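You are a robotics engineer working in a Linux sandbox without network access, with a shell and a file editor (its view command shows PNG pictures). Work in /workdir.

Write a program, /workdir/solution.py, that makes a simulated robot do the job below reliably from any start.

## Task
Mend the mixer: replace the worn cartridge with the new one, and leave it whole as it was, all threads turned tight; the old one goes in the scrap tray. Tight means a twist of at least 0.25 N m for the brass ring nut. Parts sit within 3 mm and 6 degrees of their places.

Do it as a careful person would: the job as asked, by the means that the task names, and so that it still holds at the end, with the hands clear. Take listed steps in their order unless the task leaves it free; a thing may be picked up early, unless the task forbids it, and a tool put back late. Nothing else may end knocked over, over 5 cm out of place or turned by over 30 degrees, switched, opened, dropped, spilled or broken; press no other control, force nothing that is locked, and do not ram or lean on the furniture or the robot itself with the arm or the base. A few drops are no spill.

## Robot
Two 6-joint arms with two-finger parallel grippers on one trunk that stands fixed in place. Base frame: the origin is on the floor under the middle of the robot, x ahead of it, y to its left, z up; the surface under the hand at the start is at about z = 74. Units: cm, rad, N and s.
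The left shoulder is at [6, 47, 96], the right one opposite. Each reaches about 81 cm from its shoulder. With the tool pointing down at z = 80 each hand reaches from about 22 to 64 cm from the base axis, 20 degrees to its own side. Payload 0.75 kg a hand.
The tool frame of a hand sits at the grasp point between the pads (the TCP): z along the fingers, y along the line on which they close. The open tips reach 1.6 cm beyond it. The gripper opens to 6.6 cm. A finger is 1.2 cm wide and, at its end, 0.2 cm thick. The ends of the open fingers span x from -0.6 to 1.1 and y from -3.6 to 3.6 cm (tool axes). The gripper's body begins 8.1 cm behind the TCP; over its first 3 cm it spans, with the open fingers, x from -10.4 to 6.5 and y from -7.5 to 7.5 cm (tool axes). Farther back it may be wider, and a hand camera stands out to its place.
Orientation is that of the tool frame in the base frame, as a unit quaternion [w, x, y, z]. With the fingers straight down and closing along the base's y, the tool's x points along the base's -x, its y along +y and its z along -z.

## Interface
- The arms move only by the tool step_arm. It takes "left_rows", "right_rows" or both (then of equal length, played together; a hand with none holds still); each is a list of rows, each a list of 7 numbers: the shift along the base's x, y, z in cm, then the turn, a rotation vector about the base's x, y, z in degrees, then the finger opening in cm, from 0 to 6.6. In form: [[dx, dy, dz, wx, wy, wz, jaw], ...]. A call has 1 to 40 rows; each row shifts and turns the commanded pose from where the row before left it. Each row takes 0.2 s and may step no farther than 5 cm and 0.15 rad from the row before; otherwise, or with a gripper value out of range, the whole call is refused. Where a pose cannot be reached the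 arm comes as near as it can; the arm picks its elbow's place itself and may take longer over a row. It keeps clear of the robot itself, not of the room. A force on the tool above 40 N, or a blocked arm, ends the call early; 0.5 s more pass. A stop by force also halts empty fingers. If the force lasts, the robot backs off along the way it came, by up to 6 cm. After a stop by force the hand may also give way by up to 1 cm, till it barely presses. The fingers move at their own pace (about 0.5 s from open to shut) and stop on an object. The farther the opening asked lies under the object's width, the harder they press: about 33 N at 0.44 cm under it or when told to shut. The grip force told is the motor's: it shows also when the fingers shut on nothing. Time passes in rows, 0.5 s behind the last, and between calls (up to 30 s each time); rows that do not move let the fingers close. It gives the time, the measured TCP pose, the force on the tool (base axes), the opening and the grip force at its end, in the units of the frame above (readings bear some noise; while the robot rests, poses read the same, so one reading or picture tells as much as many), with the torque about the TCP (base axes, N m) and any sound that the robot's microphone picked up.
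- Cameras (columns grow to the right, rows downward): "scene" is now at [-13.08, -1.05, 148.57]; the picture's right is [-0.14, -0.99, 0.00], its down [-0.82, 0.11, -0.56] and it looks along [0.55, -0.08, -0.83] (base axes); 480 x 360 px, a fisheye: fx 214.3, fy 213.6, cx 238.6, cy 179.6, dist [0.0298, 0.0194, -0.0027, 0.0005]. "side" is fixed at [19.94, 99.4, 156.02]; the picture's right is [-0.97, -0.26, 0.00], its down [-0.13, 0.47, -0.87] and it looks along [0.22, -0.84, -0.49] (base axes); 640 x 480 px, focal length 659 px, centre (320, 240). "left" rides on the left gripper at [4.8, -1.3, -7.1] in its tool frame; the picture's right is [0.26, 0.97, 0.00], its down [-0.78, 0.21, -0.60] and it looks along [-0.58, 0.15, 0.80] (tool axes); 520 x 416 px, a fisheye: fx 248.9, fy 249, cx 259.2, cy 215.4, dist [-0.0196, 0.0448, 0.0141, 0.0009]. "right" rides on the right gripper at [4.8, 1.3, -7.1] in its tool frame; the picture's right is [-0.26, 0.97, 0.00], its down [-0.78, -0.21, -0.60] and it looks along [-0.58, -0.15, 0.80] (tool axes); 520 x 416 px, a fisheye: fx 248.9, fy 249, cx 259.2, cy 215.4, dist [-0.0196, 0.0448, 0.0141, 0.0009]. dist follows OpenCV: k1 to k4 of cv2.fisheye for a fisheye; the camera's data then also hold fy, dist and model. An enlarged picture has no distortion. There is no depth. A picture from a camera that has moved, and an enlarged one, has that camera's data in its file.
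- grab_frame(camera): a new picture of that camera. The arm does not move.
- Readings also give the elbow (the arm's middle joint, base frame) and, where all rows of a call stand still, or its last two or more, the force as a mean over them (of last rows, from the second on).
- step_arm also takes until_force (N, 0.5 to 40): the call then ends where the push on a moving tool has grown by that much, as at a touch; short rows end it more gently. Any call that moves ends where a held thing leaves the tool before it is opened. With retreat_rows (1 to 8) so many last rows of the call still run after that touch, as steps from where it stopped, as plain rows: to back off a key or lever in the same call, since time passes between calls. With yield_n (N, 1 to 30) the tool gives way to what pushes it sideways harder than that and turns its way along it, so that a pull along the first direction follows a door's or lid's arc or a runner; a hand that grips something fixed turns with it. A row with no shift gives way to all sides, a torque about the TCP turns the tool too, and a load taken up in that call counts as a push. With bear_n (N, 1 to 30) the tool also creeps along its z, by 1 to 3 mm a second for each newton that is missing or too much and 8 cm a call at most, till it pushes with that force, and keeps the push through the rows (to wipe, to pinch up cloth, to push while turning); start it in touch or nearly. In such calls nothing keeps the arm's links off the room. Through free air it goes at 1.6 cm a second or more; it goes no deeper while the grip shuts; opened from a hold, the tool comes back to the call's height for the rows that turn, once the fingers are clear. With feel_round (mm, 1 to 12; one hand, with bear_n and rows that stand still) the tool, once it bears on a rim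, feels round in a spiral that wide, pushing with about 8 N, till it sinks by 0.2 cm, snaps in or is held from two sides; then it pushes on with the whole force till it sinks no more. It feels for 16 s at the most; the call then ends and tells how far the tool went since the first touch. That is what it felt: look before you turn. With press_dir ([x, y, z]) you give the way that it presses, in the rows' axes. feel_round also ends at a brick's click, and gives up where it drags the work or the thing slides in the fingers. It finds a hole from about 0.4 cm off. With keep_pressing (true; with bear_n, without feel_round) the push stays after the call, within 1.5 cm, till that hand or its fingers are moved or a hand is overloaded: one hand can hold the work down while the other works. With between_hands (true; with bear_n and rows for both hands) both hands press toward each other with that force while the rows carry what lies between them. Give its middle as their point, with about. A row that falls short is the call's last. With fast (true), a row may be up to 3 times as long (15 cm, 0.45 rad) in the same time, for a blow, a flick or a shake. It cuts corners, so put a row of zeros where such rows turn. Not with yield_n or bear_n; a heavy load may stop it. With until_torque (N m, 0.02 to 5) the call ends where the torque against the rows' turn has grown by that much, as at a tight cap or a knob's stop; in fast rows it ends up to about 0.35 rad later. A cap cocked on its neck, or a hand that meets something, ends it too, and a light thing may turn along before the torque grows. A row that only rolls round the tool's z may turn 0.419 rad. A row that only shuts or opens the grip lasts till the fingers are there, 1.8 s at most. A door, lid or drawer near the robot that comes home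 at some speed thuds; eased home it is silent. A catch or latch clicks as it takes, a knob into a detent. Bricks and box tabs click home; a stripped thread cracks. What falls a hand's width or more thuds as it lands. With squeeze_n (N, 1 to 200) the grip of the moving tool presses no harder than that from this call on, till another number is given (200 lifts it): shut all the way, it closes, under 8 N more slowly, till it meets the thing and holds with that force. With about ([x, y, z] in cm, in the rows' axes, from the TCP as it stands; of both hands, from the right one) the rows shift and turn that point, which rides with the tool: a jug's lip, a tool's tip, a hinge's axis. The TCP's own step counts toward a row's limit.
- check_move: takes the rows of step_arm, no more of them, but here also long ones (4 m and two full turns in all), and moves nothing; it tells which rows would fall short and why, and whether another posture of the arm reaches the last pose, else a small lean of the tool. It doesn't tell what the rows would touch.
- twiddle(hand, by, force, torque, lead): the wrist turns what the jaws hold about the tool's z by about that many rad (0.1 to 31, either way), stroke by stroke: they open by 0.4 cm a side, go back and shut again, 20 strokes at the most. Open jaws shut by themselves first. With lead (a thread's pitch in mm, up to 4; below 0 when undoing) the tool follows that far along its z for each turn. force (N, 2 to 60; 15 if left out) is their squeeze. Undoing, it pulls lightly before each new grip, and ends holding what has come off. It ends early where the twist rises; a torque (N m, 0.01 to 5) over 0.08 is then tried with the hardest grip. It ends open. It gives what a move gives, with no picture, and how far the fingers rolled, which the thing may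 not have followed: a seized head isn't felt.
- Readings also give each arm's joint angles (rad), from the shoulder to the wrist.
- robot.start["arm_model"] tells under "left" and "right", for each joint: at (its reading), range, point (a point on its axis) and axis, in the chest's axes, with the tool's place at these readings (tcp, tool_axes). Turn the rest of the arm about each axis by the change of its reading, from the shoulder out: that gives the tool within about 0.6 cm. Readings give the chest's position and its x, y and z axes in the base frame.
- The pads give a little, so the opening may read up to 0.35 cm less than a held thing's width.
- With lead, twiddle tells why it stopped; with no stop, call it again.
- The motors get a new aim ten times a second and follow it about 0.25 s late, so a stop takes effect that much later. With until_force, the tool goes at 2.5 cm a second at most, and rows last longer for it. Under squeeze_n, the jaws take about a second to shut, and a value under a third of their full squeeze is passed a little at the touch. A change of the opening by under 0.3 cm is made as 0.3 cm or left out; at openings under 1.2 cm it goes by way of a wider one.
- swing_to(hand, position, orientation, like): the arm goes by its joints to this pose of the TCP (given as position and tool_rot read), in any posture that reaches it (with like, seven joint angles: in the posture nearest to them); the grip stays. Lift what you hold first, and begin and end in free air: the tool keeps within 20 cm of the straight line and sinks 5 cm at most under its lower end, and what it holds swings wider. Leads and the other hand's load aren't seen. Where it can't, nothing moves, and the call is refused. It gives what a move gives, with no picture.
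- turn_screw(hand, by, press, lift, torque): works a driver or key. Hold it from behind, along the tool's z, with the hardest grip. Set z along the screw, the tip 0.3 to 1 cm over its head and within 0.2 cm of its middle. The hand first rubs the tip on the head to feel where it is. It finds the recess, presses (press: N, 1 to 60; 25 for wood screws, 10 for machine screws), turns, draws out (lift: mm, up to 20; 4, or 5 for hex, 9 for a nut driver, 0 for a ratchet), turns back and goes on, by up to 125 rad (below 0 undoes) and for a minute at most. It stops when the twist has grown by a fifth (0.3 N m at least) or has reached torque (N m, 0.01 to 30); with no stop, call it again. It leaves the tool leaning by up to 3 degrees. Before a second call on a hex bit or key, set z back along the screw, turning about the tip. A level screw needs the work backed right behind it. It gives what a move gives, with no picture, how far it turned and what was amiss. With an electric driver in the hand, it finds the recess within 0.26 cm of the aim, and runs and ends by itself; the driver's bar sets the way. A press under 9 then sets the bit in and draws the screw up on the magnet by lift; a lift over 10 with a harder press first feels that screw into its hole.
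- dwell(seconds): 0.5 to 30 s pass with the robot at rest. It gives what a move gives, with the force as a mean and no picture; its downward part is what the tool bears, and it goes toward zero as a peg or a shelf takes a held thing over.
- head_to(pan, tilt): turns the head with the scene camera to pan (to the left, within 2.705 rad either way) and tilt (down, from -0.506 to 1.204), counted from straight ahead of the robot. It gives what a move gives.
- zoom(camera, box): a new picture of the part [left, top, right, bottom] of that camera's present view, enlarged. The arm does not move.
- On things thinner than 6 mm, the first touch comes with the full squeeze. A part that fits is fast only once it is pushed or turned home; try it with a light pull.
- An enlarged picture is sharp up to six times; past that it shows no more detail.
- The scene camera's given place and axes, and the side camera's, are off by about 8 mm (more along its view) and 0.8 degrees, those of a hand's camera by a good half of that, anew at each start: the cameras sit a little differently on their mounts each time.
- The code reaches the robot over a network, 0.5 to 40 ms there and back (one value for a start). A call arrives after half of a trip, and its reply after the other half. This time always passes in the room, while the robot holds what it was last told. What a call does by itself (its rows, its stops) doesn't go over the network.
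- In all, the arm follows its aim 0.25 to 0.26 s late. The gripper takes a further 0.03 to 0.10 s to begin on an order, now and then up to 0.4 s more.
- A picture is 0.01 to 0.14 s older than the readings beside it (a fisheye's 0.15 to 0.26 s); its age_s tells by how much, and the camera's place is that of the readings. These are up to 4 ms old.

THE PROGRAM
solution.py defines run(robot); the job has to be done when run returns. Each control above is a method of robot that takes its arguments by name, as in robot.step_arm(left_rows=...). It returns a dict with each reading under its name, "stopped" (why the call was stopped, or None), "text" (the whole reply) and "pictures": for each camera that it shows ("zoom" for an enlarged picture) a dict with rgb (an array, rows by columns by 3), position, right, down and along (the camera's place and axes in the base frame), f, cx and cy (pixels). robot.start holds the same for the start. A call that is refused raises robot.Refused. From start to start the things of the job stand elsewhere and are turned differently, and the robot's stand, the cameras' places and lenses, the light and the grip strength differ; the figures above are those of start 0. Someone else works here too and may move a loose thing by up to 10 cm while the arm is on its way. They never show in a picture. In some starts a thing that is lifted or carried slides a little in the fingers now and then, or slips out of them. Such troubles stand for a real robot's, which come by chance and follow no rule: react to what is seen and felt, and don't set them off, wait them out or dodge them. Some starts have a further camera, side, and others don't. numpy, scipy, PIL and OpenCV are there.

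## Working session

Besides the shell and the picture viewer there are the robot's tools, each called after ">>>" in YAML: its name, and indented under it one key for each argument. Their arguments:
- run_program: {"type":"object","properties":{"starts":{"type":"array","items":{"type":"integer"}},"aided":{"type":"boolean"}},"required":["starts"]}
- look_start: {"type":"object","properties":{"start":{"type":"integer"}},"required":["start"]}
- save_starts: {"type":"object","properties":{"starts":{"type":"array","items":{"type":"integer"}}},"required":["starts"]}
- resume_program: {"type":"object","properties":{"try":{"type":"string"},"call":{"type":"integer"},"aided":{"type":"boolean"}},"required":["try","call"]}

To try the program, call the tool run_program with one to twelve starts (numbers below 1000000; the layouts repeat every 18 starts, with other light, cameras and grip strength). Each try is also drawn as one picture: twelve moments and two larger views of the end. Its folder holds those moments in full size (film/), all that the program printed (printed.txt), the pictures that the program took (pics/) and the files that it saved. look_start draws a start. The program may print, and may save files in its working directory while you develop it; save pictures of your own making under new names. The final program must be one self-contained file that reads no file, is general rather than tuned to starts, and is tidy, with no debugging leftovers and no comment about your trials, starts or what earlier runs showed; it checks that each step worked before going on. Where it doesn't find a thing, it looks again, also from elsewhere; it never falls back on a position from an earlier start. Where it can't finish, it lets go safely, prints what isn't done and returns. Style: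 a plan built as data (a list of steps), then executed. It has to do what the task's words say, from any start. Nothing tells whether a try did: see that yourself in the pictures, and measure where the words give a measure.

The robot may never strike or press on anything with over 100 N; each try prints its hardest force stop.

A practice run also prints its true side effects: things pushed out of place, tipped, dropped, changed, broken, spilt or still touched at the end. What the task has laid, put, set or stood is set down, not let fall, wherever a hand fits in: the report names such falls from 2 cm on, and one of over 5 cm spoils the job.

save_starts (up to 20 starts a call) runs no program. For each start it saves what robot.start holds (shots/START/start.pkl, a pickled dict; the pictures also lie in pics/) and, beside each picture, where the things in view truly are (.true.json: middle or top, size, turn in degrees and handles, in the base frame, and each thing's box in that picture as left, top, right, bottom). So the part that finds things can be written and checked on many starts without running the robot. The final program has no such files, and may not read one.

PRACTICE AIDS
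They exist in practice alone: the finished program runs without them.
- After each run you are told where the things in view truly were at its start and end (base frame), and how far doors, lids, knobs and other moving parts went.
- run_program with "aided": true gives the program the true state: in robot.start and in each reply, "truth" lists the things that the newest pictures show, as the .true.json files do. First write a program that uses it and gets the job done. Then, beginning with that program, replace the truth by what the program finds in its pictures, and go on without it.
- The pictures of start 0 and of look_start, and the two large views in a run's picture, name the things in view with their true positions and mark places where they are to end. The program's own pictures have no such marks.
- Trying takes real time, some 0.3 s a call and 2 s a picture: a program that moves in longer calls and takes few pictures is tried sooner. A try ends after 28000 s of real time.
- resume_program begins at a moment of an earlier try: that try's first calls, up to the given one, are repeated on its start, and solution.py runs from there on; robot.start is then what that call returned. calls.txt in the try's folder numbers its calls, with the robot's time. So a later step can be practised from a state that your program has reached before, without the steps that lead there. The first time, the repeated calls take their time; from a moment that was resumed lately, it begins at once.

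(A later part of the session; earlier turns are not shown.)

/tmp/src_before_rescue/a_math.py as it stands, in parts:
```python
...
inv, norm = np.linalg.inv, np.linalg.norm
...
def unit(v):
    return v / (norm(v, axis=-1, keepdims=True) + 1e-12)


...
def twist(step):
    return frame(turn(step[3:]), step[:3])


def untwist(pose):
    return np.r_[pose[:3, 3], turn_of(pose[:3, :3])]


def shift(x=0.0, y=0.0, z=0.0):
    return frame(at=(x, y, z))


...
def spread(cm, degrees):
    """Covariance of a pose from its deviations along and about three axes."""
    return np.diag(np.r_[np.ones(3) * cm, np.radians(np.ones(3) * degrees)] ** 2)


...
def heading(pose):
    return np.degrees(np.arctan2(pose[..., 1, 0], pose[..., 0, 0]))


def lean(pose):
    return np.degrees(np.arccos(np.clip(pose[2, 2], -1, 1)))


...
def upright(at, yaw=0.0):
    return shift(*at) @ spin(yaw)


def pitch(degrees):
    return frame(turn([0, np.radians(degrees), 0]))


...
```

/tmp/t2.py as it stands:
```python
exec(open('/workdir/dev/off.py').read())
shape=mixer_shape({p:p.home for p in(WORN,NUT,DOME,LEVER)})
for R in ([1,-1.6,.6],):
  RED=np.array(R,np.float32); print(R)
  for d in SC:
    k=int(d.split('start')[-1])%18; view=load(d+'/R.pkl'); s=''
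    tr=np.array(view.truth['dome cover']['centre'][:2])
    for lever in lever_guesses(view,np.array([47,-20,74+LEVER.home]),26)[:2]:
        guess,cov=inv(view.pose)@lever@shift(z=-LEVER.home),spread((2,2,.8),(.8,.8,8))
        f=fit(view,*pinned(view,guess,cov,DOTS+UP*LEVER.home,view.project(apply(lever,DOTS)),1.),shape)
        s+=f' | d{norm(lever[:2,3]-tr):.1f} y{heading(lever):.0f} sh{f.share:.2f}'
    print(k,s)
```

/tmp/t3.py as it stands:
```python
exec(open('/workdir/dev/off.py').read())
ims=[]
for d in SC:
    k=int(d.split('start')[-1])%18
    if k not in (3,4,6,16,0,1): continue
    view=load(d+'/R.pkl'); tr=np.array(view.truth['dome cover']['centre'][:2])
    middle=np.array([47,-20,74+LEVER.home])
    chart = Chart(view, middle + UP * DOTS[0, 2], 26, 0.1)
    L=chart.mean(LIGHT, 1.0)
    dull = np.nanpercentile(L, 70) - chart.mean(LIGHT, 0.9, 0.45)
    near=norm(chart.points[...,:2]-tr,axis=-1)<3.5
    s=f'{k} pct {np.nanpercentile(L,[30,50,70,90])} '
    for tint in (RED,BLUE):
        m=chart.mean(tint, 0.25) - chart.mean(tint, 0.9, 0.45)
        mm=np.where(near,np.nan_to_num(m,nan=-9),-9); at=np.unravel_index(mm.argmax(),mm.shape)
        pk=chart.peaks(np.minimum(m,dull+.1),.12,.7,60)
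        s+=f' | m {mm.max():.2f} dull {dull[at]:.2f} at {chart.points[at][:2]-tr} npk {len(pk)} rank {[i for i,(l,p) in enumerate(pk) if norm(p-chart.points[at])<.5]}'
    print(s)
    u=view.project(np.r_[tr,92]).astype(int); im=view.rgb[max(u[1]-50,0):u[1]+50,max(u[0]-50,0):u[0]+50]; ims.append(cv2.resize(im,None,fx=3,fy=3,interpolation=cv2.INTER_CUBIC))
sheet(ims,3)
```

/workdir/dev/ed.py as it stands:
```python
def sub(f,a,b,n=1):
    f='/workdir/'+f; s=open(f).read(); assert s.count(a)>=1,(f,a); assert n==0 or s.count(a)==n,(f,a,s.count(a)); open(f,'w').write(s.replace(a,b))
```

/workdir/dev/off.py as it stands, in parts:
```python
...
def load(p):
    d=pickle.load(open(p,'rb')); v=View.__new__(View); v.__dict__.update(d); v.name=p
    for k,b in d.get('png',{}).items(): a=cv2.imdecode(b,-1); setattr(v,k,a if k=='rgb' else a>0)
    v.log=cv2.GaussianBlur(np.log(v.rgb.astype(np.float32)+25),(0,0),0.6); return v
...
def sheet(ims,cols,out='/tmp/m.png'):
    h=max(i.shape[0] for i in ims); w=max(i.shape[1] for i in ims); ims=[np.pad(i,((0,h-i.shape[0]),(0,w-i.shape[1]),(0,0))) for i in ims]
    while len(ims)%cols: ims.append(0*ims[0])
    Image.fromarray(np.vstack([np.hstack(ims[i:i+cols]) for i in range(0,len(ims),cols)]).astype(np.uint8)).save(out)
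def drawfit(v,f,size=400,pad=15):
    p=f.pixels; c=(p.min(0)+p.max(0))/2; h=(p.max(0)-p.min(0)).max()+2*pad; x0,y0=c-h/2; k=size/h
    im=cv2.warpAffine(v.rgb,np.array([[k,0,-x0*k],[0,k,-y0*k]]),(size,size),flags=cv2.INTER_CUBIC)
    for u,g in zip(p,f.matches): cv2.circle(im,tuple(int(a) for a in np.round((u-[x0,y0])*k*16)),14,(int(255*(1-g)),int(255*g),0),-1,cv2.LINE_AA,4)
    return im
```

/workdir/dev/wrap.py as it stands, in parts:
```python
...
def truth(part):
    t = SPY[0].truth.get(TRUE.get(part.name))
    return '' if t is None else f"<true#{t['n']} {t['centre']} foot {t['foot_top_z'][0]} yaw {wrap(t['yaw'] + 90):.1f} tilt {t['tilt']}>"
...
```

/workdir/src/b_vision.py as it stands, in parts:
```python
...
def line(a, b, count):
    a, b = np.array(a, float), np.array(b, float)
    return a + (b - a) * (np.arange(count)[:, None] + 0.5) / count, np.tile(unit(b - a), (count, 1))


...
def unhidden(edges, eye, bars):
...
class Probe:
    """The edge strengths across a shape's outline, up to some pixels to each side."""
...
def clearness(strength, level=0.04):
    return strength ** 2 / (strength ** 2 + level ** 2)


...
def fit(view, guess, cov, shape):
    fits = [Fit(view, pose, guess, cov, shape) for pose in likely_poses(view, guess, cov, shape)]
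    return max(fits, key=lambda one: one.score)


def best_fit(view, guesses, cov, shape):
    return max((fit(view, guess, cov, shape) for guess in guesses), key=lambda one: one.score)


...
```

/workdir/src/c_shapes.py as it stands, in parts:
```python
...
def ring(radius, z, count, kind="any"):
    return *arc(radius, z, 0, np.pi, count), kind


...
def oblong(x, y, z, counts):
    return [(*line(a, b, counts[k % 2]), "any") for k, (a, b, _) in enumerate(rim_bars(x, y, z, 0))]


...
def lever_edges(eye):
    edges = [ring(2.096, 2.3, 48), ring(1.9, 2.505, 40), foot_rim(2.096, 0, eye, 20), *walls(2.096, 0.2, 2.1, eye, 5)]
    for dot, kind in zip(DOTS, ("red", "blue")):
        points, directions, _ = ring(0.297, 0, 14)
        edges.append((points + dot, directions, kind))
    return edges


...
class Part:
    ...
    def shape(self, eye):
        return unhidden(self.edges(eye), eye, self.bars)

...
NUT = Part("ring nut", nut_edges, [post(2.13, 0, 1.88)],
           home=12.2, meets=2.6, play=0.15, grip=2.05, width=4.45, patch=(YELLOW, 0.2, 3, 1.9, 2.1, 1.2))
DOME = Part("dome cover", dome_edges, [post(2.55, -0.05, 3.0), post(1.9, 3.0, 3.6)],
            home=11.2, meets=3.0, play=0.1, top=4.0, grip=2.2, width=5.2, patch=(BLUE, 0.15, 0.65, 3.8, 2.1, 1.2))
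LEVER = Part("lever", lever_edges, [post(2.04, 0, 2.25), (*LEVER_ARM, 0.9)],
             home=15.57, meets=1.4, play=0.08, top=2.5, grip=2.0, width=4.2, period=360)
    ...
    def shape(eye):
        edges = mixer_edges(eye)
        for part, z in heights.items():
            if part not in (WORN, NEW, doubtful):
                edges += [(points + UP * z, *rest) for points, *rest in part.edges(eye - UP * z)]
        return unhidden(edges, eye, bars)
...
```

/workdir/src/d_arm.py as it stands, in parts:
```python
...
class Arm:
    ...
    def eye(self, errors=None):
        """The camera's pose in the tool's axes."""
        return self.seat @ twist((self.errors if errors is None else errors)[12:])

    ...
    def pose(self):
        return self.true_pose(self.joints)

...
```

```bash
cd /workdir; grep -n "effort\|giver\|taker\|arrived\|^<true\|^ <true\|!!" runs/041_start143/log.txt | tr -s ' ' | cut -c1-250
```

```text
93:effort [0.89 0.99 1.03 0.93 0.83 0.72 0.68 0.68 0.76 0.88 1. 1. 0.88 0.76 0.64 0.62 0.68 0.78]
98:giver [ 42.82 12.89 100.88 104.91 53.19 -89.71] [ 35.97 0.27 111.91] z[ 0.8 -57.3] yaw -0.0 <true#52 [37.4, -1.0, 114.5] foot 108.8 yaw 89.0 tilt 88>
105:taker [ 33.51 3.36 105.78 96.97 57.32 97.43] seen [ 36.32 0.34 111.87] z[ 1.7 -57.2] yaw 7.8 0.54 off [ 0.13 -0.33 -0.06] tool in grip [-0.71 0.55 -8.27] <true#58 [37.5, -1.0, 114.5] foot 108.9 yaw 89.0 tilt 88>
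111:taker [ 37.22 8.93 102.43 108.19 56.75 87.93] seen [ 36.34 0.47 111.91] z[ 1.1 -57.2] yaw 7.6 0.55 off [ 0.06 0. -0.12] tool in grip [-0.21 0.04 -4.74] <true#63 [37.5, -1.0, 114.5] foot 108.9 yaw 89.0 tilt 88>
116:taker [ 39.6 12.05 98.37 108.93 55.64 88.18] seen [ 36.39 0.52 111.92] z[ 0.8 -57.2] yaw 6.4 0.63 off [ 0.03 -0.03 -0.05] tool in grip [-0.39 0.12 -2.38] <true#67 [37.5, -1.0, 114.5] foot 108.9 yaw 89.0 tilt 88>
121:taker [ 39.37 12.09 97.38 107.56 55.49 89.56] seen [ 36.37 0.52 111.92] z[ 0.7 -57.2] yaw 6.5 0.62 off [-0.01 0.02 0. ] tool in grip [-0.03 0.1 -2.35] <true#71 [37.5, -1.0, 114.5] foot 108.9 yaw 89.0 tilt 88>
123:arrived [-0.2 0.02 0.09]
142:<true#97 [37.3, 38.1, 75.3] foot 72.8 yaw -12.0 tilt 173>
146:<true#102 [37.3, 38.1, 75.3] foot 72.8 yaw -12.0 tilt 173>
150:<true#107 [37.3, 38.1, 75.3] foot 72.8 yaw -12.0 tilt 173>
156:<true#114 [37.3, 38.1, 75.3] foot 72.8 yaw -12.0 tilt 173>
181:effort [0.64 0.64 0.64 0.64 0.64 0.64 0.64 0.68 0.8 0.92 1.04 0.96 0.84 0.88 1. 1. 0.88 0.76]
187:giver [ 42.71 12.39 102.29 104.89 52.73 -89.43] [ 35.84 0.38 111.38] z[ 0.7 -57.3] yaw 0.5 <true#132 [35.6, -1.3, 111.2] foot 107.9 yaw -89.0 tilt 89>
194:taker [ 33.84 4.83 115.85 105.73 60.69 -4.47] seen [ 36.67 -0.56 111.27] z[ 4.8 -57.1] yaw 5.5 0.49 off [0.81 0.17 0.95] tool in grip [-0.47 2.06 -9.57] <true#138 [35.7, -1.2, 111.3] foot 108.0 yaw -89.0 tilt 89>
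200:taker [ 40.56 8.22 108.23 109.42 50.41 -6.2 ] seen [ 36.78 -0.52 111.25] z[ 9.3 -56. ] yaw 12.3 0.39 off [ 0.11 0.02 -0.03] tool in grip [-0.63 0.82 -4.47] <true#143 [35.7, -1.2, 111.3] foot 108.0 yaw -89.0 tilt 89>
207:taker [ 45.29 7.73 104.01 104.46 37.77 0.8 ] seen [ 36.92 -0.19 111. ] z[ 9.8 -55.8] yaw 13.0 0.25 off [ 0.28 -0.21 -0.27] tool in grip [ 0.25 0.17 -1.9 ] <true#149 [35.7, -1.1, 111.4] foot 108.1 yaw -90.0 tilt 90>
214:taker [ 44.66 7.23 104.01 104.15 38.4 1.37] seen [ 37.11 -0.27 110.89] z[ 9.4 -55.8] yaw 12.8 0.26 off [ 0.48 -0.23 -0.14] tool in grip [ 0.45 -0.31 -2.45] <true#155 [35.7, -1.1, 111.4] foot 108.1 yaw -90.0 tilt 90>
216:arrived [-0.45 0.45 0.07]
237:<true#183 [35.5, 30.4, 76.0] foot 74.0 yaw 137.0 tilt 180>
243:<true#190 [35.5, 30.4, 76.0] foot 74.0 yaw 137.0 tilt 180>
247:<true#195 [35.5, 30.4, 76.0] foot 74.0 yaw 137.0 tilt 180>
253:<true#202 [35.5, 30.4, 76.0] foot 74.0 yaw 137.0 tilt 180>
358:effort [0.85 0.78 0.71 0.65 0.59 0.57 0.64 0.71 0.79 0.87 0.94 1.01 1.05 1.01 1.12 1.26 0.95 0.9 ]
364:giver [ 36.75 36.72 69.06 93.56 89.86 -91.5 ] [ 36.27 0.29 111.24] z[ 31.3 -47.4] yaw 147.1 <true#279 [36.6, 0.0, 110.9] foot 108.6 yaw 121.0 tilt 100>
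371:taker [ 27.59 41.44 68.68 94.75 100.39 -5.74] seen [ 36.73 0.66 111.2 ] z[ 28.8 -48.3] yaw 140.6 0.54 off [ 0.02 0.58 -0.05] tool in grip [-0.3 2.02 -8.08] <true#285 [36.7, 0.0, 111.0] foot 108.6 yaw 121.0 tilt 100>
377:taker [31.05 42.4 63.58 95.51 99.08 -2.1 ] seen [ 36.78 0.69 111.23] z[ 28.9 -48.3] yaw 140.8 0.50 off [-0.03 0.05 -0. ] tool in grip [-0.47 0.84 -4.75] <true#290 [36.7, 0.0, 111.0] foot 108.6 yaw 121.0 tilt 101>
382:taker [33.66 41.4 63.77 96.24 96.44 -2.66] seen [ 36.73 0.63 111.23] z[ 28.9 -48.4] yaw 141.2 0.57 off [-0. -0.07 0.03] tool in grip [-0.35 0.41 -2.3 ] <true#294 [36.7, 0.0, 111.0] foot 108.6 yaw 121.0 tilt 101>
388:taker [33.56 40.7 64.17 96.1 96.58 -2.75] seen [ 36.74 0.63 111.23] z[ 28.9 -48.4] yaw 141.1 0.58 off [-0. 0.01 0. ] tool in grip [-0.01 0.08 -2.3 ] <true#299 [36.7, 0.0, 110.9] foot 108.6 yaw 121.0 tilt 101>
390:arrived [-0.09 0.19 0.06]
412:<true#328 [39.1, 18.7, 75.0] foot 74.0 yaw 25.0 tilt 180>
418:<true#335 [39.1, 18.7, 75.0] foot 74.0 yaw 25.0 tilt 180>
422:<true#340 [39.1, 18.7, 75.0] foot 74.0 yaw 25.0 tilt 180>
428:<true#347 [39.1, 18.7, 75.0] foot 74.0 yaw 25.0 tilt 180>
```

View /workdir/runs/041_start143/film.png

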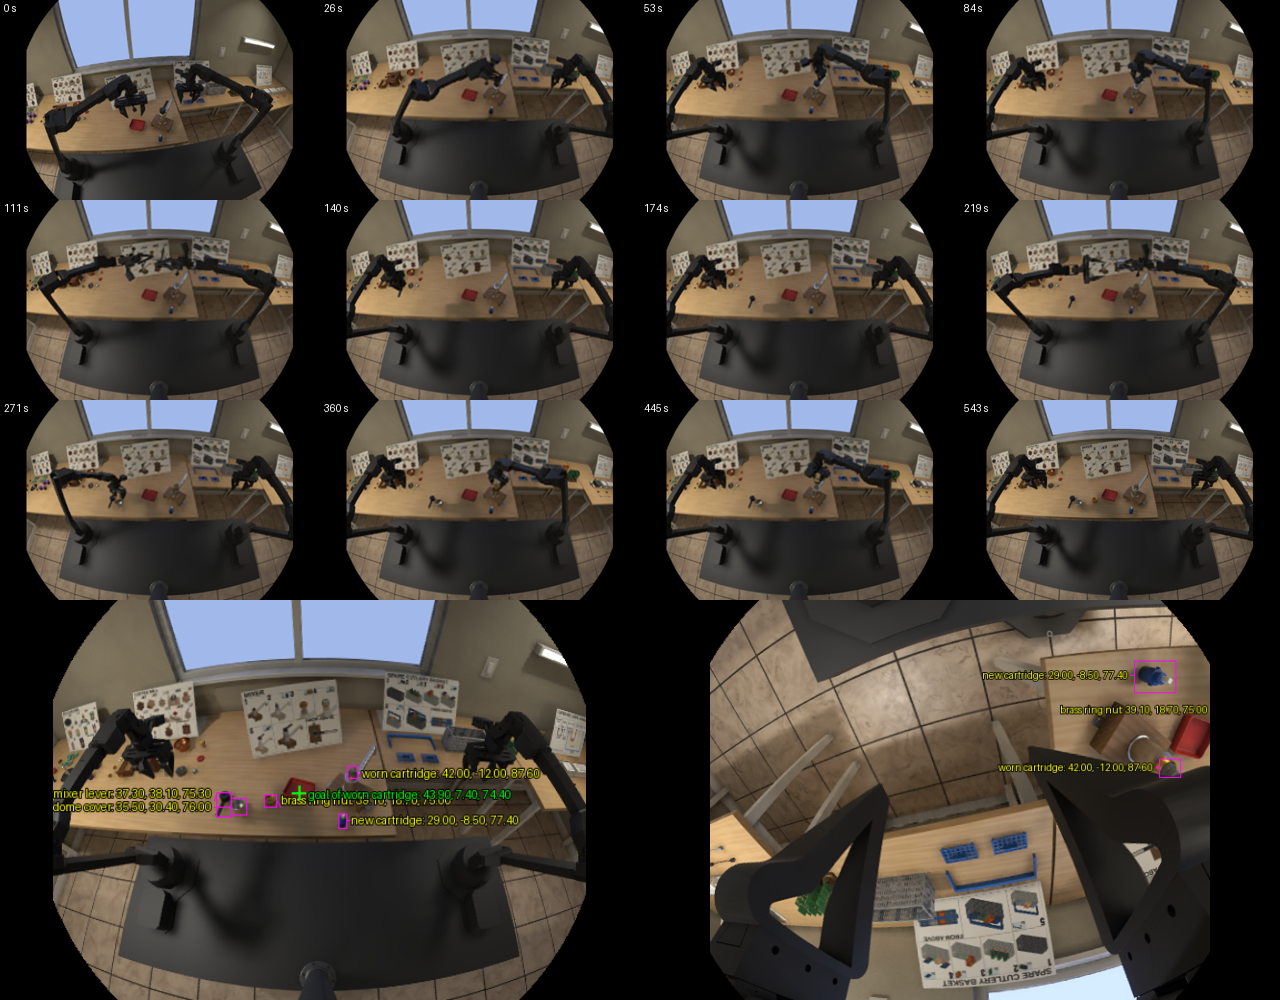

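```bash
cd /workdir; python3 - <<'E'
exec(open('dev/off.py').read())
import os
d='runs/041_start143'
def ls(a,b): return [n for n in sorted(int(f[1:-4]) for f in os.listdir(d) if f.startswith('v') and f.endswith('pkl')) if a<=n<=b]
print(ls(50,205),ls(275,350))
ims=[np.array(Image.open(f'{d}/v{n}.jpg').resize((400,400))) for n in (63,138,149,294)]
ims+=[cv2.resize(load(f'{d}/v{n}.pkl').rgb,(400,400)) for n in (97,102,183,190,195,328,335,340)]
sheet(ims,4)
E
```

```text
[52, 57, 58, 62, 63, 66, 67, 70, 71, 75, 82, 86, 87, 91, 96, 97, 101, 102, 106, 107, 113, 114, 118, 123, 132, 137, 138, 142, 143, 148, 149, 154, 155, 158, 165, 169, 170, 175, 182, 183, 189, 190, 194, 195, 201, 202] [279, 284, 285, 289, 290, 293, 294, 298, 299, 304, 311, 315, 316, 320, 327, 328, 334, 335, 339, 340, 346, 347]
```

View /tmp/m.png

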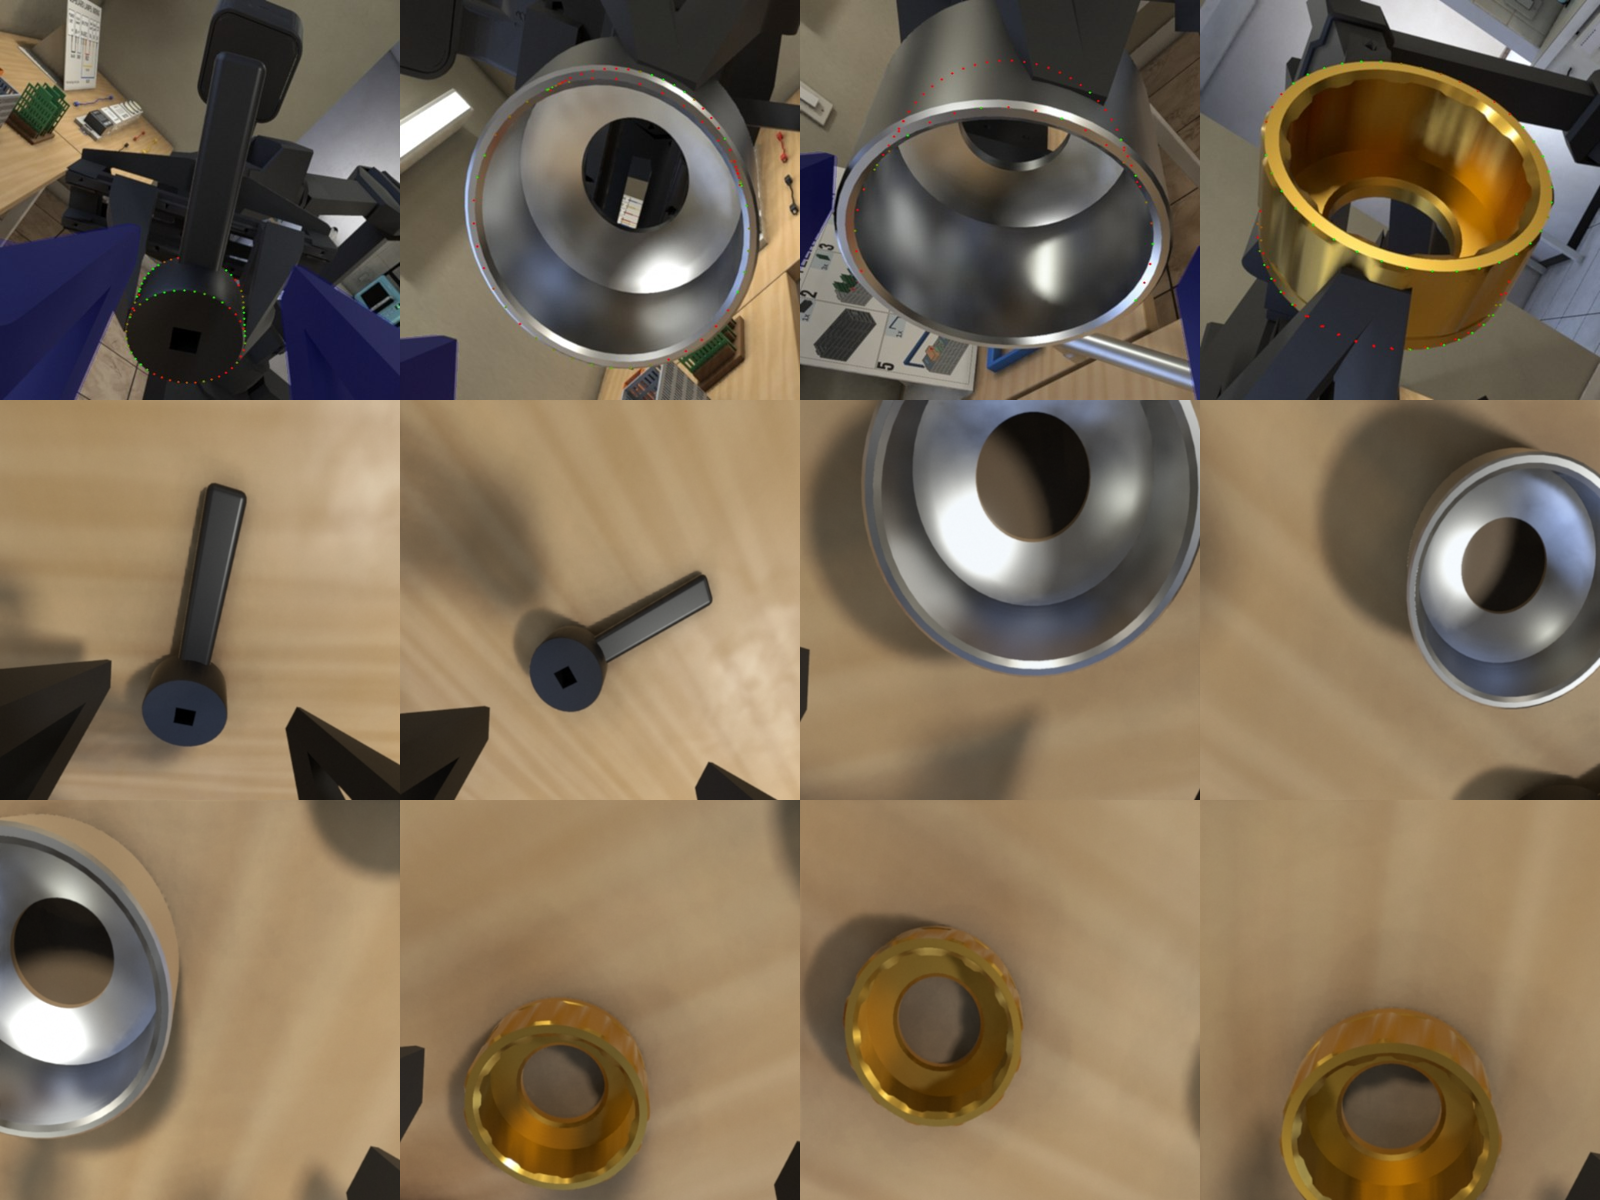

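```bash
cd /workdir; cat > /tmp/t.py <<'E'
exec(open('dev/off.py').read())
d='runs/041_start143'
from scipy.optimize import minimize
def response(v,pose,edges,sig=0.7):
    pr=Probe(v,pose,lambda e:edges,3)
    if not pr.count: return 0
    return (clearness(pr.peaks)*np.exp(-.5*(pr.steps/sig)**2)).max(1).sum()
def hollow(rings,mouth,eye):
    out=[]
    for r,z in rings:
        p,dd,k=ring(r,z,40); ok=norm((p+(eye-p)*z/(z-eye[2]))[:,:2],axis=1)<=mouth+.01; out.append((p[ok],dd[ok],k))
    return out
ims=[]
for part,ns,base,mouth in ((DOME,(182,189,194,190,183,195,202),[(1.132,3.9),(2.33,3.0)],2.35),(NUT,(328,335,340,347),[(1.107,1.95)],1.87)):
    acc=0; R=np.arange(1.0,2.7,.02); Z=np.arange(-.1,4.1 if part is DOME else 2.1,.05)
    for n in ns:
        v=load(f'{d}/v{n}.pkl'); t=v.truth['dome cover' if part is DOME else 'brass ring nut']
        g=inv(v.pose)@upright([*t['centre'][:2],74+(4 if part is DOME else 2)])@pitch(180)
        sh=lambda e: part.shape(e)+hollow(base,mouth,e)+[ring(mouth,0.03,40)]
        f=best_fit(v,[g@shift(x,y) for x in (-.7,0,.7) for y in (-.7,0,.7)],spread((.4,.4,.15),(1,1,.1)),sh); print(n,f'{f.score:.0f} {f.share:.2f}',untwist(inv(g)@f.pose)[:3]); ims.append(drawfit(v,f,300))
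        if v.dist is None:
            e=inv(f.pose)[:3,3]; acc=acc+np.array([[response(v,f.pose,hollow([(r,z)],mouth if z>.2 else 9,e)) for r in R] for z in Z])
    from scipy.ndimage import maximum_filter
    pk=np.argwhere((acc==maximum_filter(acc,5))); pk=sorted(pk,key=lambda p:-acc[tuple(p)])[:10]
    print([(round(R[j],2),round(Z[i],2),int(acc[i,j])) for i,j in pk])
sheet(ims,6)
E
python3 /tmp/t.py | sed 's/np.float64//g'
```

```text
182 87 0.54 [-0.87 -0.28  0.2 ]
189 117 0.64 [-0.85 -0.24  0.04]
194 73 0.45 [-0.88 -0.5   0.14]
190 73 0.46 [-0.79 -0.3  -0.07]
183 48 0.41 [-0.88 -0.29  0.12]
195 57 0.48 [-0.86 -0.27 -0.27]
202 59 0.50 [-0.88 -0.27  0.25]
[((1.14), (3.9), 92), ((2.36), (0.1), 50), ((2.46), (0.0), 43), ((2.6), (0.05), 41), ((2.32), (2.95), 35), ((2.34), (3.1), 34), ((2.38), (3.5), 32), ((2.28), (2.6), 27), ((2.24), (2.35), 23), ((1.08), (2.8), 21)]
328 57 0.35 [-0.8  -0.28 -0.07]
335 57 0.36 [-0.81 -0.26 -0.08]
340 53 0.38 [-0.82 -0.28 -0.06]
347 49 0.31 [-0.84 -0.28 -0.03]
[((1.12), (1.7), 112), ((2.0), (0.0), 101), ((1.22), (1.6), 87), ((1.1), (1.95), 74), ((2.2), (0.0), 67), ((1.82), (0.1), 47), ((1.88), (1.55), 43), ((1.9), (0.1), 39), ((1.0), (1.2), 34), ((1.32), (0.65), 21)]
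```

View /tmp/m.png

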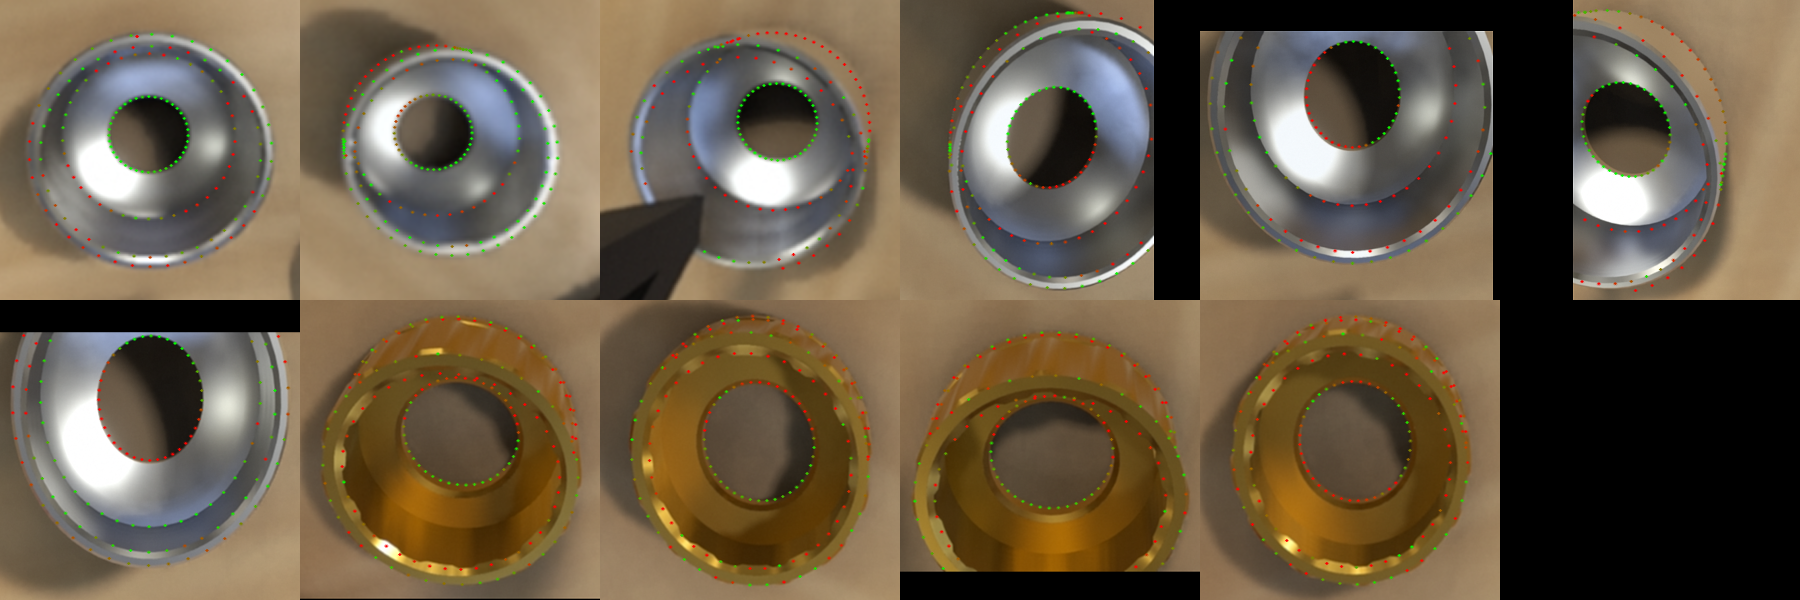

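```bash
cd /workdir; cat > dev/under.py <<'E'
exec(open('/workdir/dev/off.py').read())
d='/workdir/runs/041_start143'
def hollow(rings,mouth,eye):
    out=[]
    for r,z in rings:
        p,dd,k=ring(r,z,40); ok=(norm((p+(eye-p)*z/(z-eye[2]))[:,:2],axis=1)<=mouth+.01)|(z<.12); out.append((p[ok],dd[ok],k))
    return out
def response(v,pose,edges,sig=0.9):
    pr=Probe(v,pose,lambda e:edges,3)
    return (clearness(pr.peaks)*np.exp(-.5*(pr.steps/sig)**2)).max(1).sum() if pr.count else 0
def table(n,name,h):
    v=load(f'{d}/v{n}.pkl'); t=v.truth[name]; return v,inv(v.pose)@upright([t['centre'][0]+.85,t['centre'][1]-.28,74+h])@pitch(180)
def hand(n): v=load(f'{d}/v{n}.pkl'); return v,v.asked[0][1]
if __name__=='__main__':
  ims=[]
  for part,views,rings,mouth in ((DOME,[table(n,'dome cover',4) for n in (190,183,195,202)]+[hand(n) for n in (138,143,149,155)],[(2.36,.08),(2.45,0),(1.14,3.9),(2.34,3.05)],2.36),
                                (NUT,[table(n,'brass ring nut',2) for n in (328,335,340,347)]+[hand(n) for n in (285,290,294,299)],[(2.0,0),(1.11,1.7),(1.22,1.6)],1.85)):
    sh=lambda e: part.shape(e)+hollow(rings,mouth,e)
    fs=[best_fit(v,[g@shift(x,y,z) for x,y,z in ((0,0,0),(.4,0,0),(-.4,0,0),(0,.4,0),(0,-.4,0),(0,0,.7),(0,0,-.7))],spread(.3,(4,4,.1)),sh) for v,g in views]
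    for it in range(5):
        for k,(r,z) in enumerate(rings):
            opts=[(r+a,z+b) for a in (-.02,-.01,0,.01,.02) for b in ((-.06,-.03,0,.03,.06) if z>.12 else (0,))]
            rings[k]=max(opts,key=lambda o:sum(response(v,f.pose,hollow([o],mouth,inv(f.pose)[:3,3])) for (v,_),f in zip(views,fs)))
        fs=[fit(v,f.pose,spread(.1,(1,1,.1)),sh) for (v,_),f in zip(views,fs)]
    print(np.round(rings,2).tolist(),[f'{f.share:.2f}' for f in fs]); ims+=[drawfit(v,f,220) for (v,_),f in zip(views,fs)]
  sheet(ims,8)
E
python3 dev/under.py
```

```text
[[2.35, 0.08], [2.46, 0.0], [1.14, 3.87], [2.33, 3.08]] ['0.57', '0.64', '0.47', '0.52', '0.44', '0.46', '0.38', '0.38']
[[1.99, 0.0], [1.11, 1.7], [1.21, 1.6]] ['0.55', '0.57', '0.58', '0.53', '0.55', '0.58', '0.62', '0.63']
```

View /tmp/m.png

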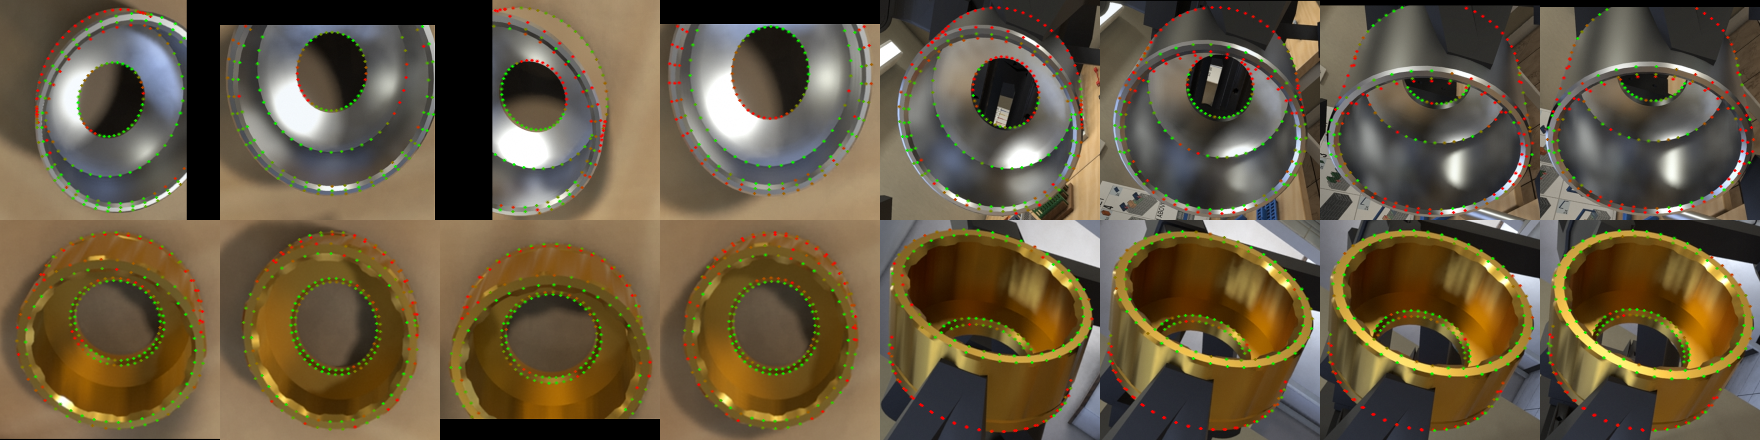

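```bash
cd /workdir; cat > /tmp/t.py <<'E'
__name__='x'; exec(open('dev/under.py').read())
P=dict(z0=1.8,z1=3.2,x1=8.6,a=.55,b=.2,rho=.25,h=.47)
def bar(P,eye):
    a,b=np.array([2.3,0,P['z0']]),np.array([P['x1'],0,P['z1']]); along=unit(b-a); ey=np.array([0,1.,0]); ez=np.cross(along,ey); out=[]
    for s in (1,-1):
        side=s*unit(np.cross(along,eye-a)); off=np.sign(side@ey)*P['a']*ey+np.sign(side@ez)*P['b']*ez+P['rho']*side
        out.append((*line(a+off,b+off-.3*along,16),'any'))
    side=unit(np.cross(ey,eye-b)); side*=np.sign(side@along); off=b+np.sign(side@ez)*P['b']*ez+P['rho']*(side-along)
    out.append((*line(off-.5*ey,off+.5*ey,5),'any'))
    return unhidden(out,eye,LEVER.bars[:1])+(oblong(P['h'],P['h'],0,(4,4)) if eye[2]<0 else [])
views=[]
for n in (97,102,107,114):
    v=load(f'{d}/v{n}.pkl'); t=v.truth['mixer lever']; views.append((v,[inv(v.pose)@upright([t['centre'][0]+.85,t['centre'][1]-.28,t['centre'][2]],y)@pitch(173)@shift(-3.2,0,-1.85) for y in (-12,168)]))
for n in (58,63,67,71): v,g=hand(n); views.append((v,[g]))
for r in ('039_start112','039_start114','038_start3'):
    k=0
    for f in sorted(glob.glob(f'runs/{r}/v*.pkl'),key=lambda s:-int(s.split('/v')[1][:-4]))[:70]:
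        dd=pickle.load(open(f,'rb'))
        if dd['dist'] is None and dd['asked'] and dd['asked'][0][0]=='lever' and k<6:
            k+=1
            if k%3==0: views.append((load(f),[dd['asked'][0][3]]))
hub=lambda e: unhidden(lever_edges(e),e,LEVER.bars)
sh=lambda e: hub(e)+bar(P,e)
fs=[best_fit(v,g,spread(.3,(3,3,5 if k<8 else .5)),sh) for k,(v,g) in enumerate(views)]
for it in range(8):
    for k in P:
        P[k]=max((P[k]+x for x in np.array([-.2,-.1,-.05,-.02,0,.02,.05,.1,.2])),key=lambda x:sum(response(v,f.pose,bar({**P,k:x},inv(f.pose)[:3,3]),max(2.5-.4*it,.9)) for (v,_),f in zip(views,fs)))
    fs=[fit(v,f.pose,spread(.1,(1,1,2)),sh) for (v,_),f in zip(views,fs)]
print({k:round(float(x),2) for k,x in P.items()},[f'{f.share:.2f}' for f in fs]); sheet([drawfit(v,f,250) for (v,_),f in zip(views,fs)],7)
E
python3 /tmp/t.py
```

```text
{'z0': 1.96, 'z1': 3.2, 'x1': 8.6, 'a': 0.53, 'b': 0.2, 'rho': 0.25, 'h': 0.49} ['0.53', '0.49', '0.48', '0.50', '0.58', '0.56', '0.61', '0.61', '0.60', '0.67', '0.78', '0.77', '0.71', '0.71']
```

View /tmp/m.png

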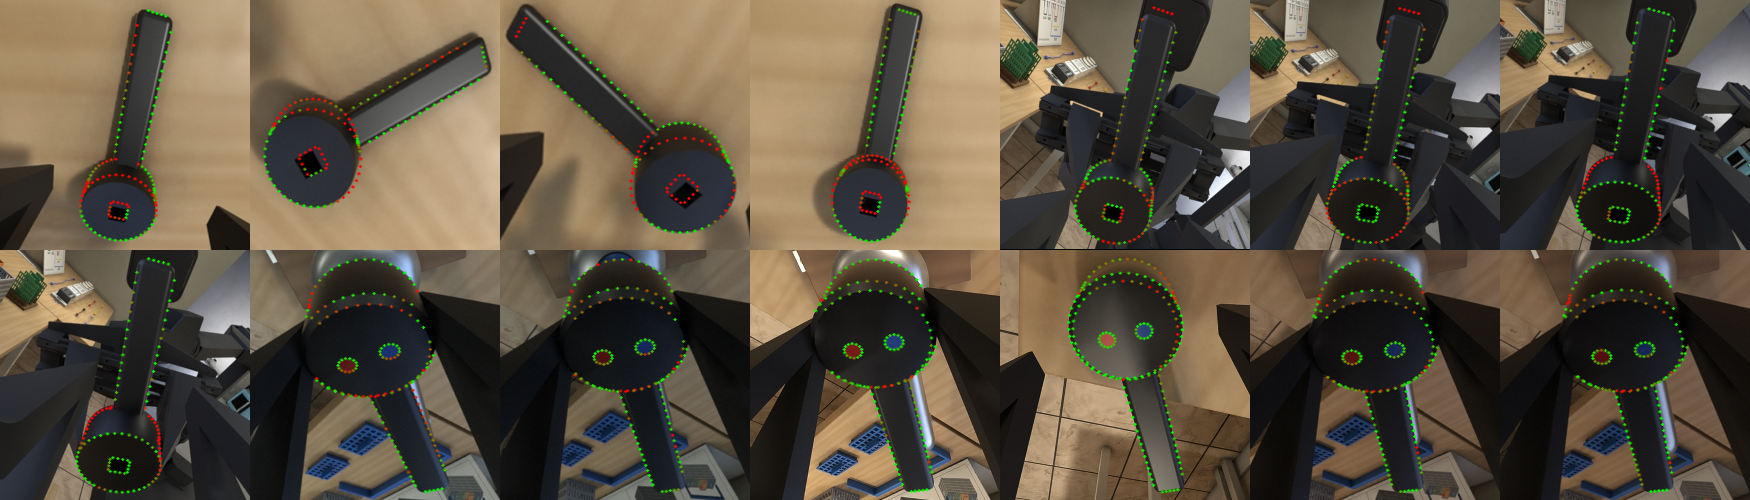

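```bash
cd /workdir; python3 - <<'E'
s=open('/tmp/t.py').read()
s=s[:s.index("fs=[best_fit")]
s=s.replace("def bar(P,eye):","def bar(P,eye,kind='any'):").replace("out.append((*line(a+off,b+off-.3*along,16),'any'))","out.append((*line(*[a+off,b+off-.3*along][::s],16),kind))").replace("z0=1.8","z0=1.96")
s+='''
def shp(k): return lambda e: hub(e)+bar(P,e,'dark' if k<4 else 'any')
rng=np.random.default_rng(1)
fs=[best_fit(v,[x@twist(rng.normal(size=6)*[.2,.2,.2,.03,.03,.03]*(j>0)) for x in g for j in range(4 if k<8 else 1)],spread(.3,(3,3,5 if k<8 else .5)),shp(k)) for k,(v,g) in enumerate(views)]
for it in range(8):
    for k in P:
        P[k]=max((P[k]+x for x in np.array([-.2,-.1,-.05,-.02,0,.02,.05,.1,.2])),key=lambda x:sum(response(v,f.pose,bar({**P,k:x},inv(f.pose)[:3,3],'dark' if j<4 else 'any'),max(2.5-.4*it,.9))*(2 if j<4 else 1) for j,((v,_),f) in enumerate(zip(views,fs))))
    fs=[fit(v,f.pose,spread(.2,(2,2,2)),shp(k)) for k,((v,_),f) in enumerate(zip(views,fs))]
print({k:round(float(x),2) for k,x in P.items()},[f'{f.share:.2f}' for f in fs]); sheet([drawfit(v,f,300) for (v,_),f in list(zip(views,fs))[:5]],5)
for (v,_),f in list(zip(views,fs))[:4]: p=v.pose@f.pose; print(p[:3,3],lean(p),heading(p))
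'''
open('/tmp/t2.py','w').write(s)
E
python3 /tmp/t2.py
```

```text
{'z0': 1.97, 'z1': 3.2, 'x1': 8.62, 'a': 0.53, 'b': 0.2, 'rho': 0.25, 'h': 0.49} ['0.72', '0.44', '0.50', '0.74', '0.58', '0.57', '0.61', '0.61', '0.60', '0.67', '0.79', '0.77', '0.71', '0.71']
[41.72 37.09 76.58] 173.48303537299554 168.08997739747963
[41.21 37.11 77.14] 176.24273695806556 165.1627069619874
[41.36 37.28 76.81] 174.9468782151027 168.99204178382948
[41.74 37.12 76.3 ] 173.04781012616388 167.94146534311244
```

View /tmp/m.png

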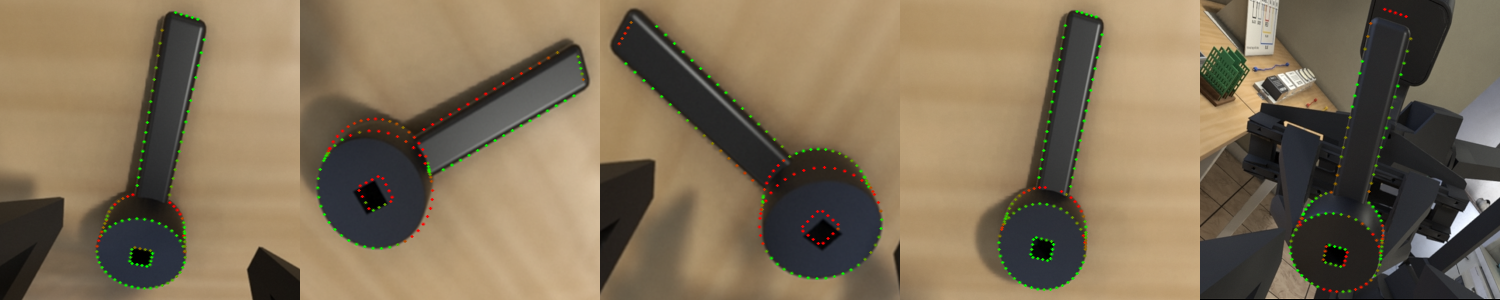

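```bash
cd /workdir; python3 - <<'E'
s=open('/tmp/t2.py').read()
s=s[:s.index("rng=np")]
s+='''
views=views[:4]+views[8:]
T=upright((41.72,37.1,76.6),168)@pitch(173.2)
hs=lambda e: hub(e)+oblong(.49,.49,0,(8,8))
fs=[best_fit(v,[inv(v.pose)@T@shift(x,y) for x in(-.3,0,.3) for y in (-.3,0,.3)],spread(.25,.4),hs) if k<4 else fit(v,g[0],spread(.1,.3),hub) for k,(v,g) in enumerate(views)]
print([f'{f.share:.2f}' for f in fs])
def tot(Q,sig): return sum(response(v,f.pose,bar(Q,inv(f.pose)[:3,3],'dark' if j<4 else 'any'),sig)*(2 if j<4 else 1) for j,((v,_),f) in enumerate(zip(views,fs)))
best=max(({**P,'z0':z0,'z1':z1,'b':b} for z0 in np.arange(1.2,2.3,.15) for z1 in np.arange(2.8,3.7,.15) for b in (.1,.25,.4)),key=lambda Q:tot(Q,2.5)); P.update(best); print(P)
for it in range(6):
    for k in list(P)[:-1]: P[k]=max((P[k]+x for x in np.array([-.1,-.05,-.02,0,.02,.05,.1])),key=lambda x:tot({**P,k:x},max(2-.4*it,.9)))
    fs=[fit(v,f.pose,spread(.05,.5),shp(k if k<4 else 9)) for k,((v,_),f) in enumerate(zip(views,fs))]
print({k:round(float(x),2) for k,x in P.items()},[f'{f.share:.2f}' for f in fs]); sheet([drawfit(v,f,300) for (v,_),f in list(zip(views,fs))[:5]],5)
for (v,_),f in list(zip(views,fs))[:4]: p=v.pose@f.pose; print(p[:3,3],lean(p),heading(p))
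'''
open('/tmp/t3.py','w').write(s)
E
python3 /tmp/t3.py | sed 's/np.float64//g'
```

```text
['0.66', '0.67', '0.68', '0.67', '0.62', '0.62', '0.77', '0.74', '0.66', '0.66']
{'z0': (1.7999999999999996), 'z1': (3.2499999999999996), 'x1': 8.6, 'a': 0.55, 'b': 0.1, 'rho': 0.25, 'h': 0.47}
{'z0': 2.01, 'z1': 3.28, 'x1': 8.6, 'a': 0.53, 'b': 0.12, 'rho': 0.25, 'h': 0.47} ['0.51', '0.51', '0.61', '0.51', '0.66', '0.67', '0.80', '0.78', '0.70', '0.70']
[41.68 37.1  76.65] 172.90235122312268 -12.007161218388328
[41.64 37.2  76.47] 172.3717092833971 -12.075490091105227
[41.64 37.02 76.68] 172.8935534930675 -12.033406946567146
[41.71 37.14 76.39] 172.51411013956996 -11.93615039457832
```

View /tmp/m.png

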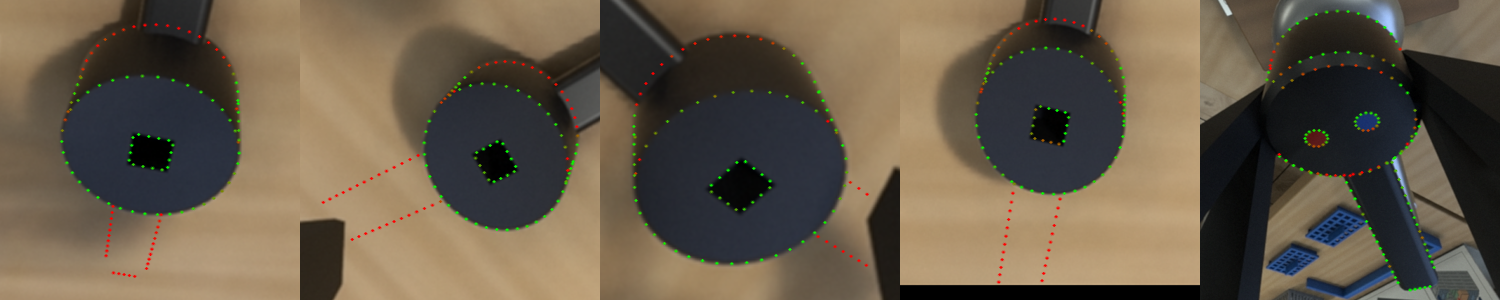

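```bash
cd /workdir; sed -i 's/76.6),168)/76.6),-12)/' /tmp/t3.py; python3 /tmp/t3.py | sed 's/np.float64//g'
```

```text
['0.32', '0.41', '0.31', '0.37', '0.61', '0.63', '0.77', '0.74', '0.66', '0.66']
{'z0': (1.4999999999999998), 'z1': (3.0999999999999996), 'x1': 8.6, 'a': 0.55, 'b': 0.4, 'rho': 0.25, 'h': 0.47}
{'z0': 1.69, 'z1': 3.05, 'x1': 8.63, 'a': 0.53, 'b': 0.38, 'rho': 0.25, 'h': 0.47} ['0.37', '0.43', '0.22', '0.36', '0.60', '0.66', '0.73', '0.73', '0.71', '0.72']
[41.39 37.18 76.56] 173.80016356870334 167.95611439113767
[41.77 37.22 76.26] 172.99474638220647 166.23059679426402
[41.59 37.01 76.69] 173.46554424348574 168.41409452383346
[41.73 37.15 76.33] 173.26537153344992 167.926140715677
```

```bash
cd /workdir; sed -i 's/@pitch(173.2)/@pitch(187.2)/' /tmp/t3.py; python3 /tmp/t3.py | sed 's/np.float64//g'
```

```text
['0.70', '0.68', '0.71', '0.69', '0.62', '0.62', '0.77', '0.74', '0.66', '0.66']
{'z0': (2.0999999999999996), 'z1': (3.2499999999999996), 'x1': 8.6, 'a': 0.55, 'b': 0.1, 'rho': 0.25, 'h': 0.47}
{'z0': 2.05, 'z1': 3.32, 'x1': 8.55, 'a': 0.53, 'b': 0.1, 'rho': 0.23, 'h': 0.47} ['0.76', '0.74', '0.77', '0.66', '0.61', '0.63', '0.73', '0.70', '0.67', '0.67']
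[41.68 37.1  76.66] 172.81116130669784 167.84823988767104
[41.65 37.2  76.45] 172.59909019100942 167.91329580204365
[41.65 37.01 76.66] 173.23945020869886 167.40400901804594
[41.71 37.14 76.41] 172.39569213028864 167.92296916526112
```

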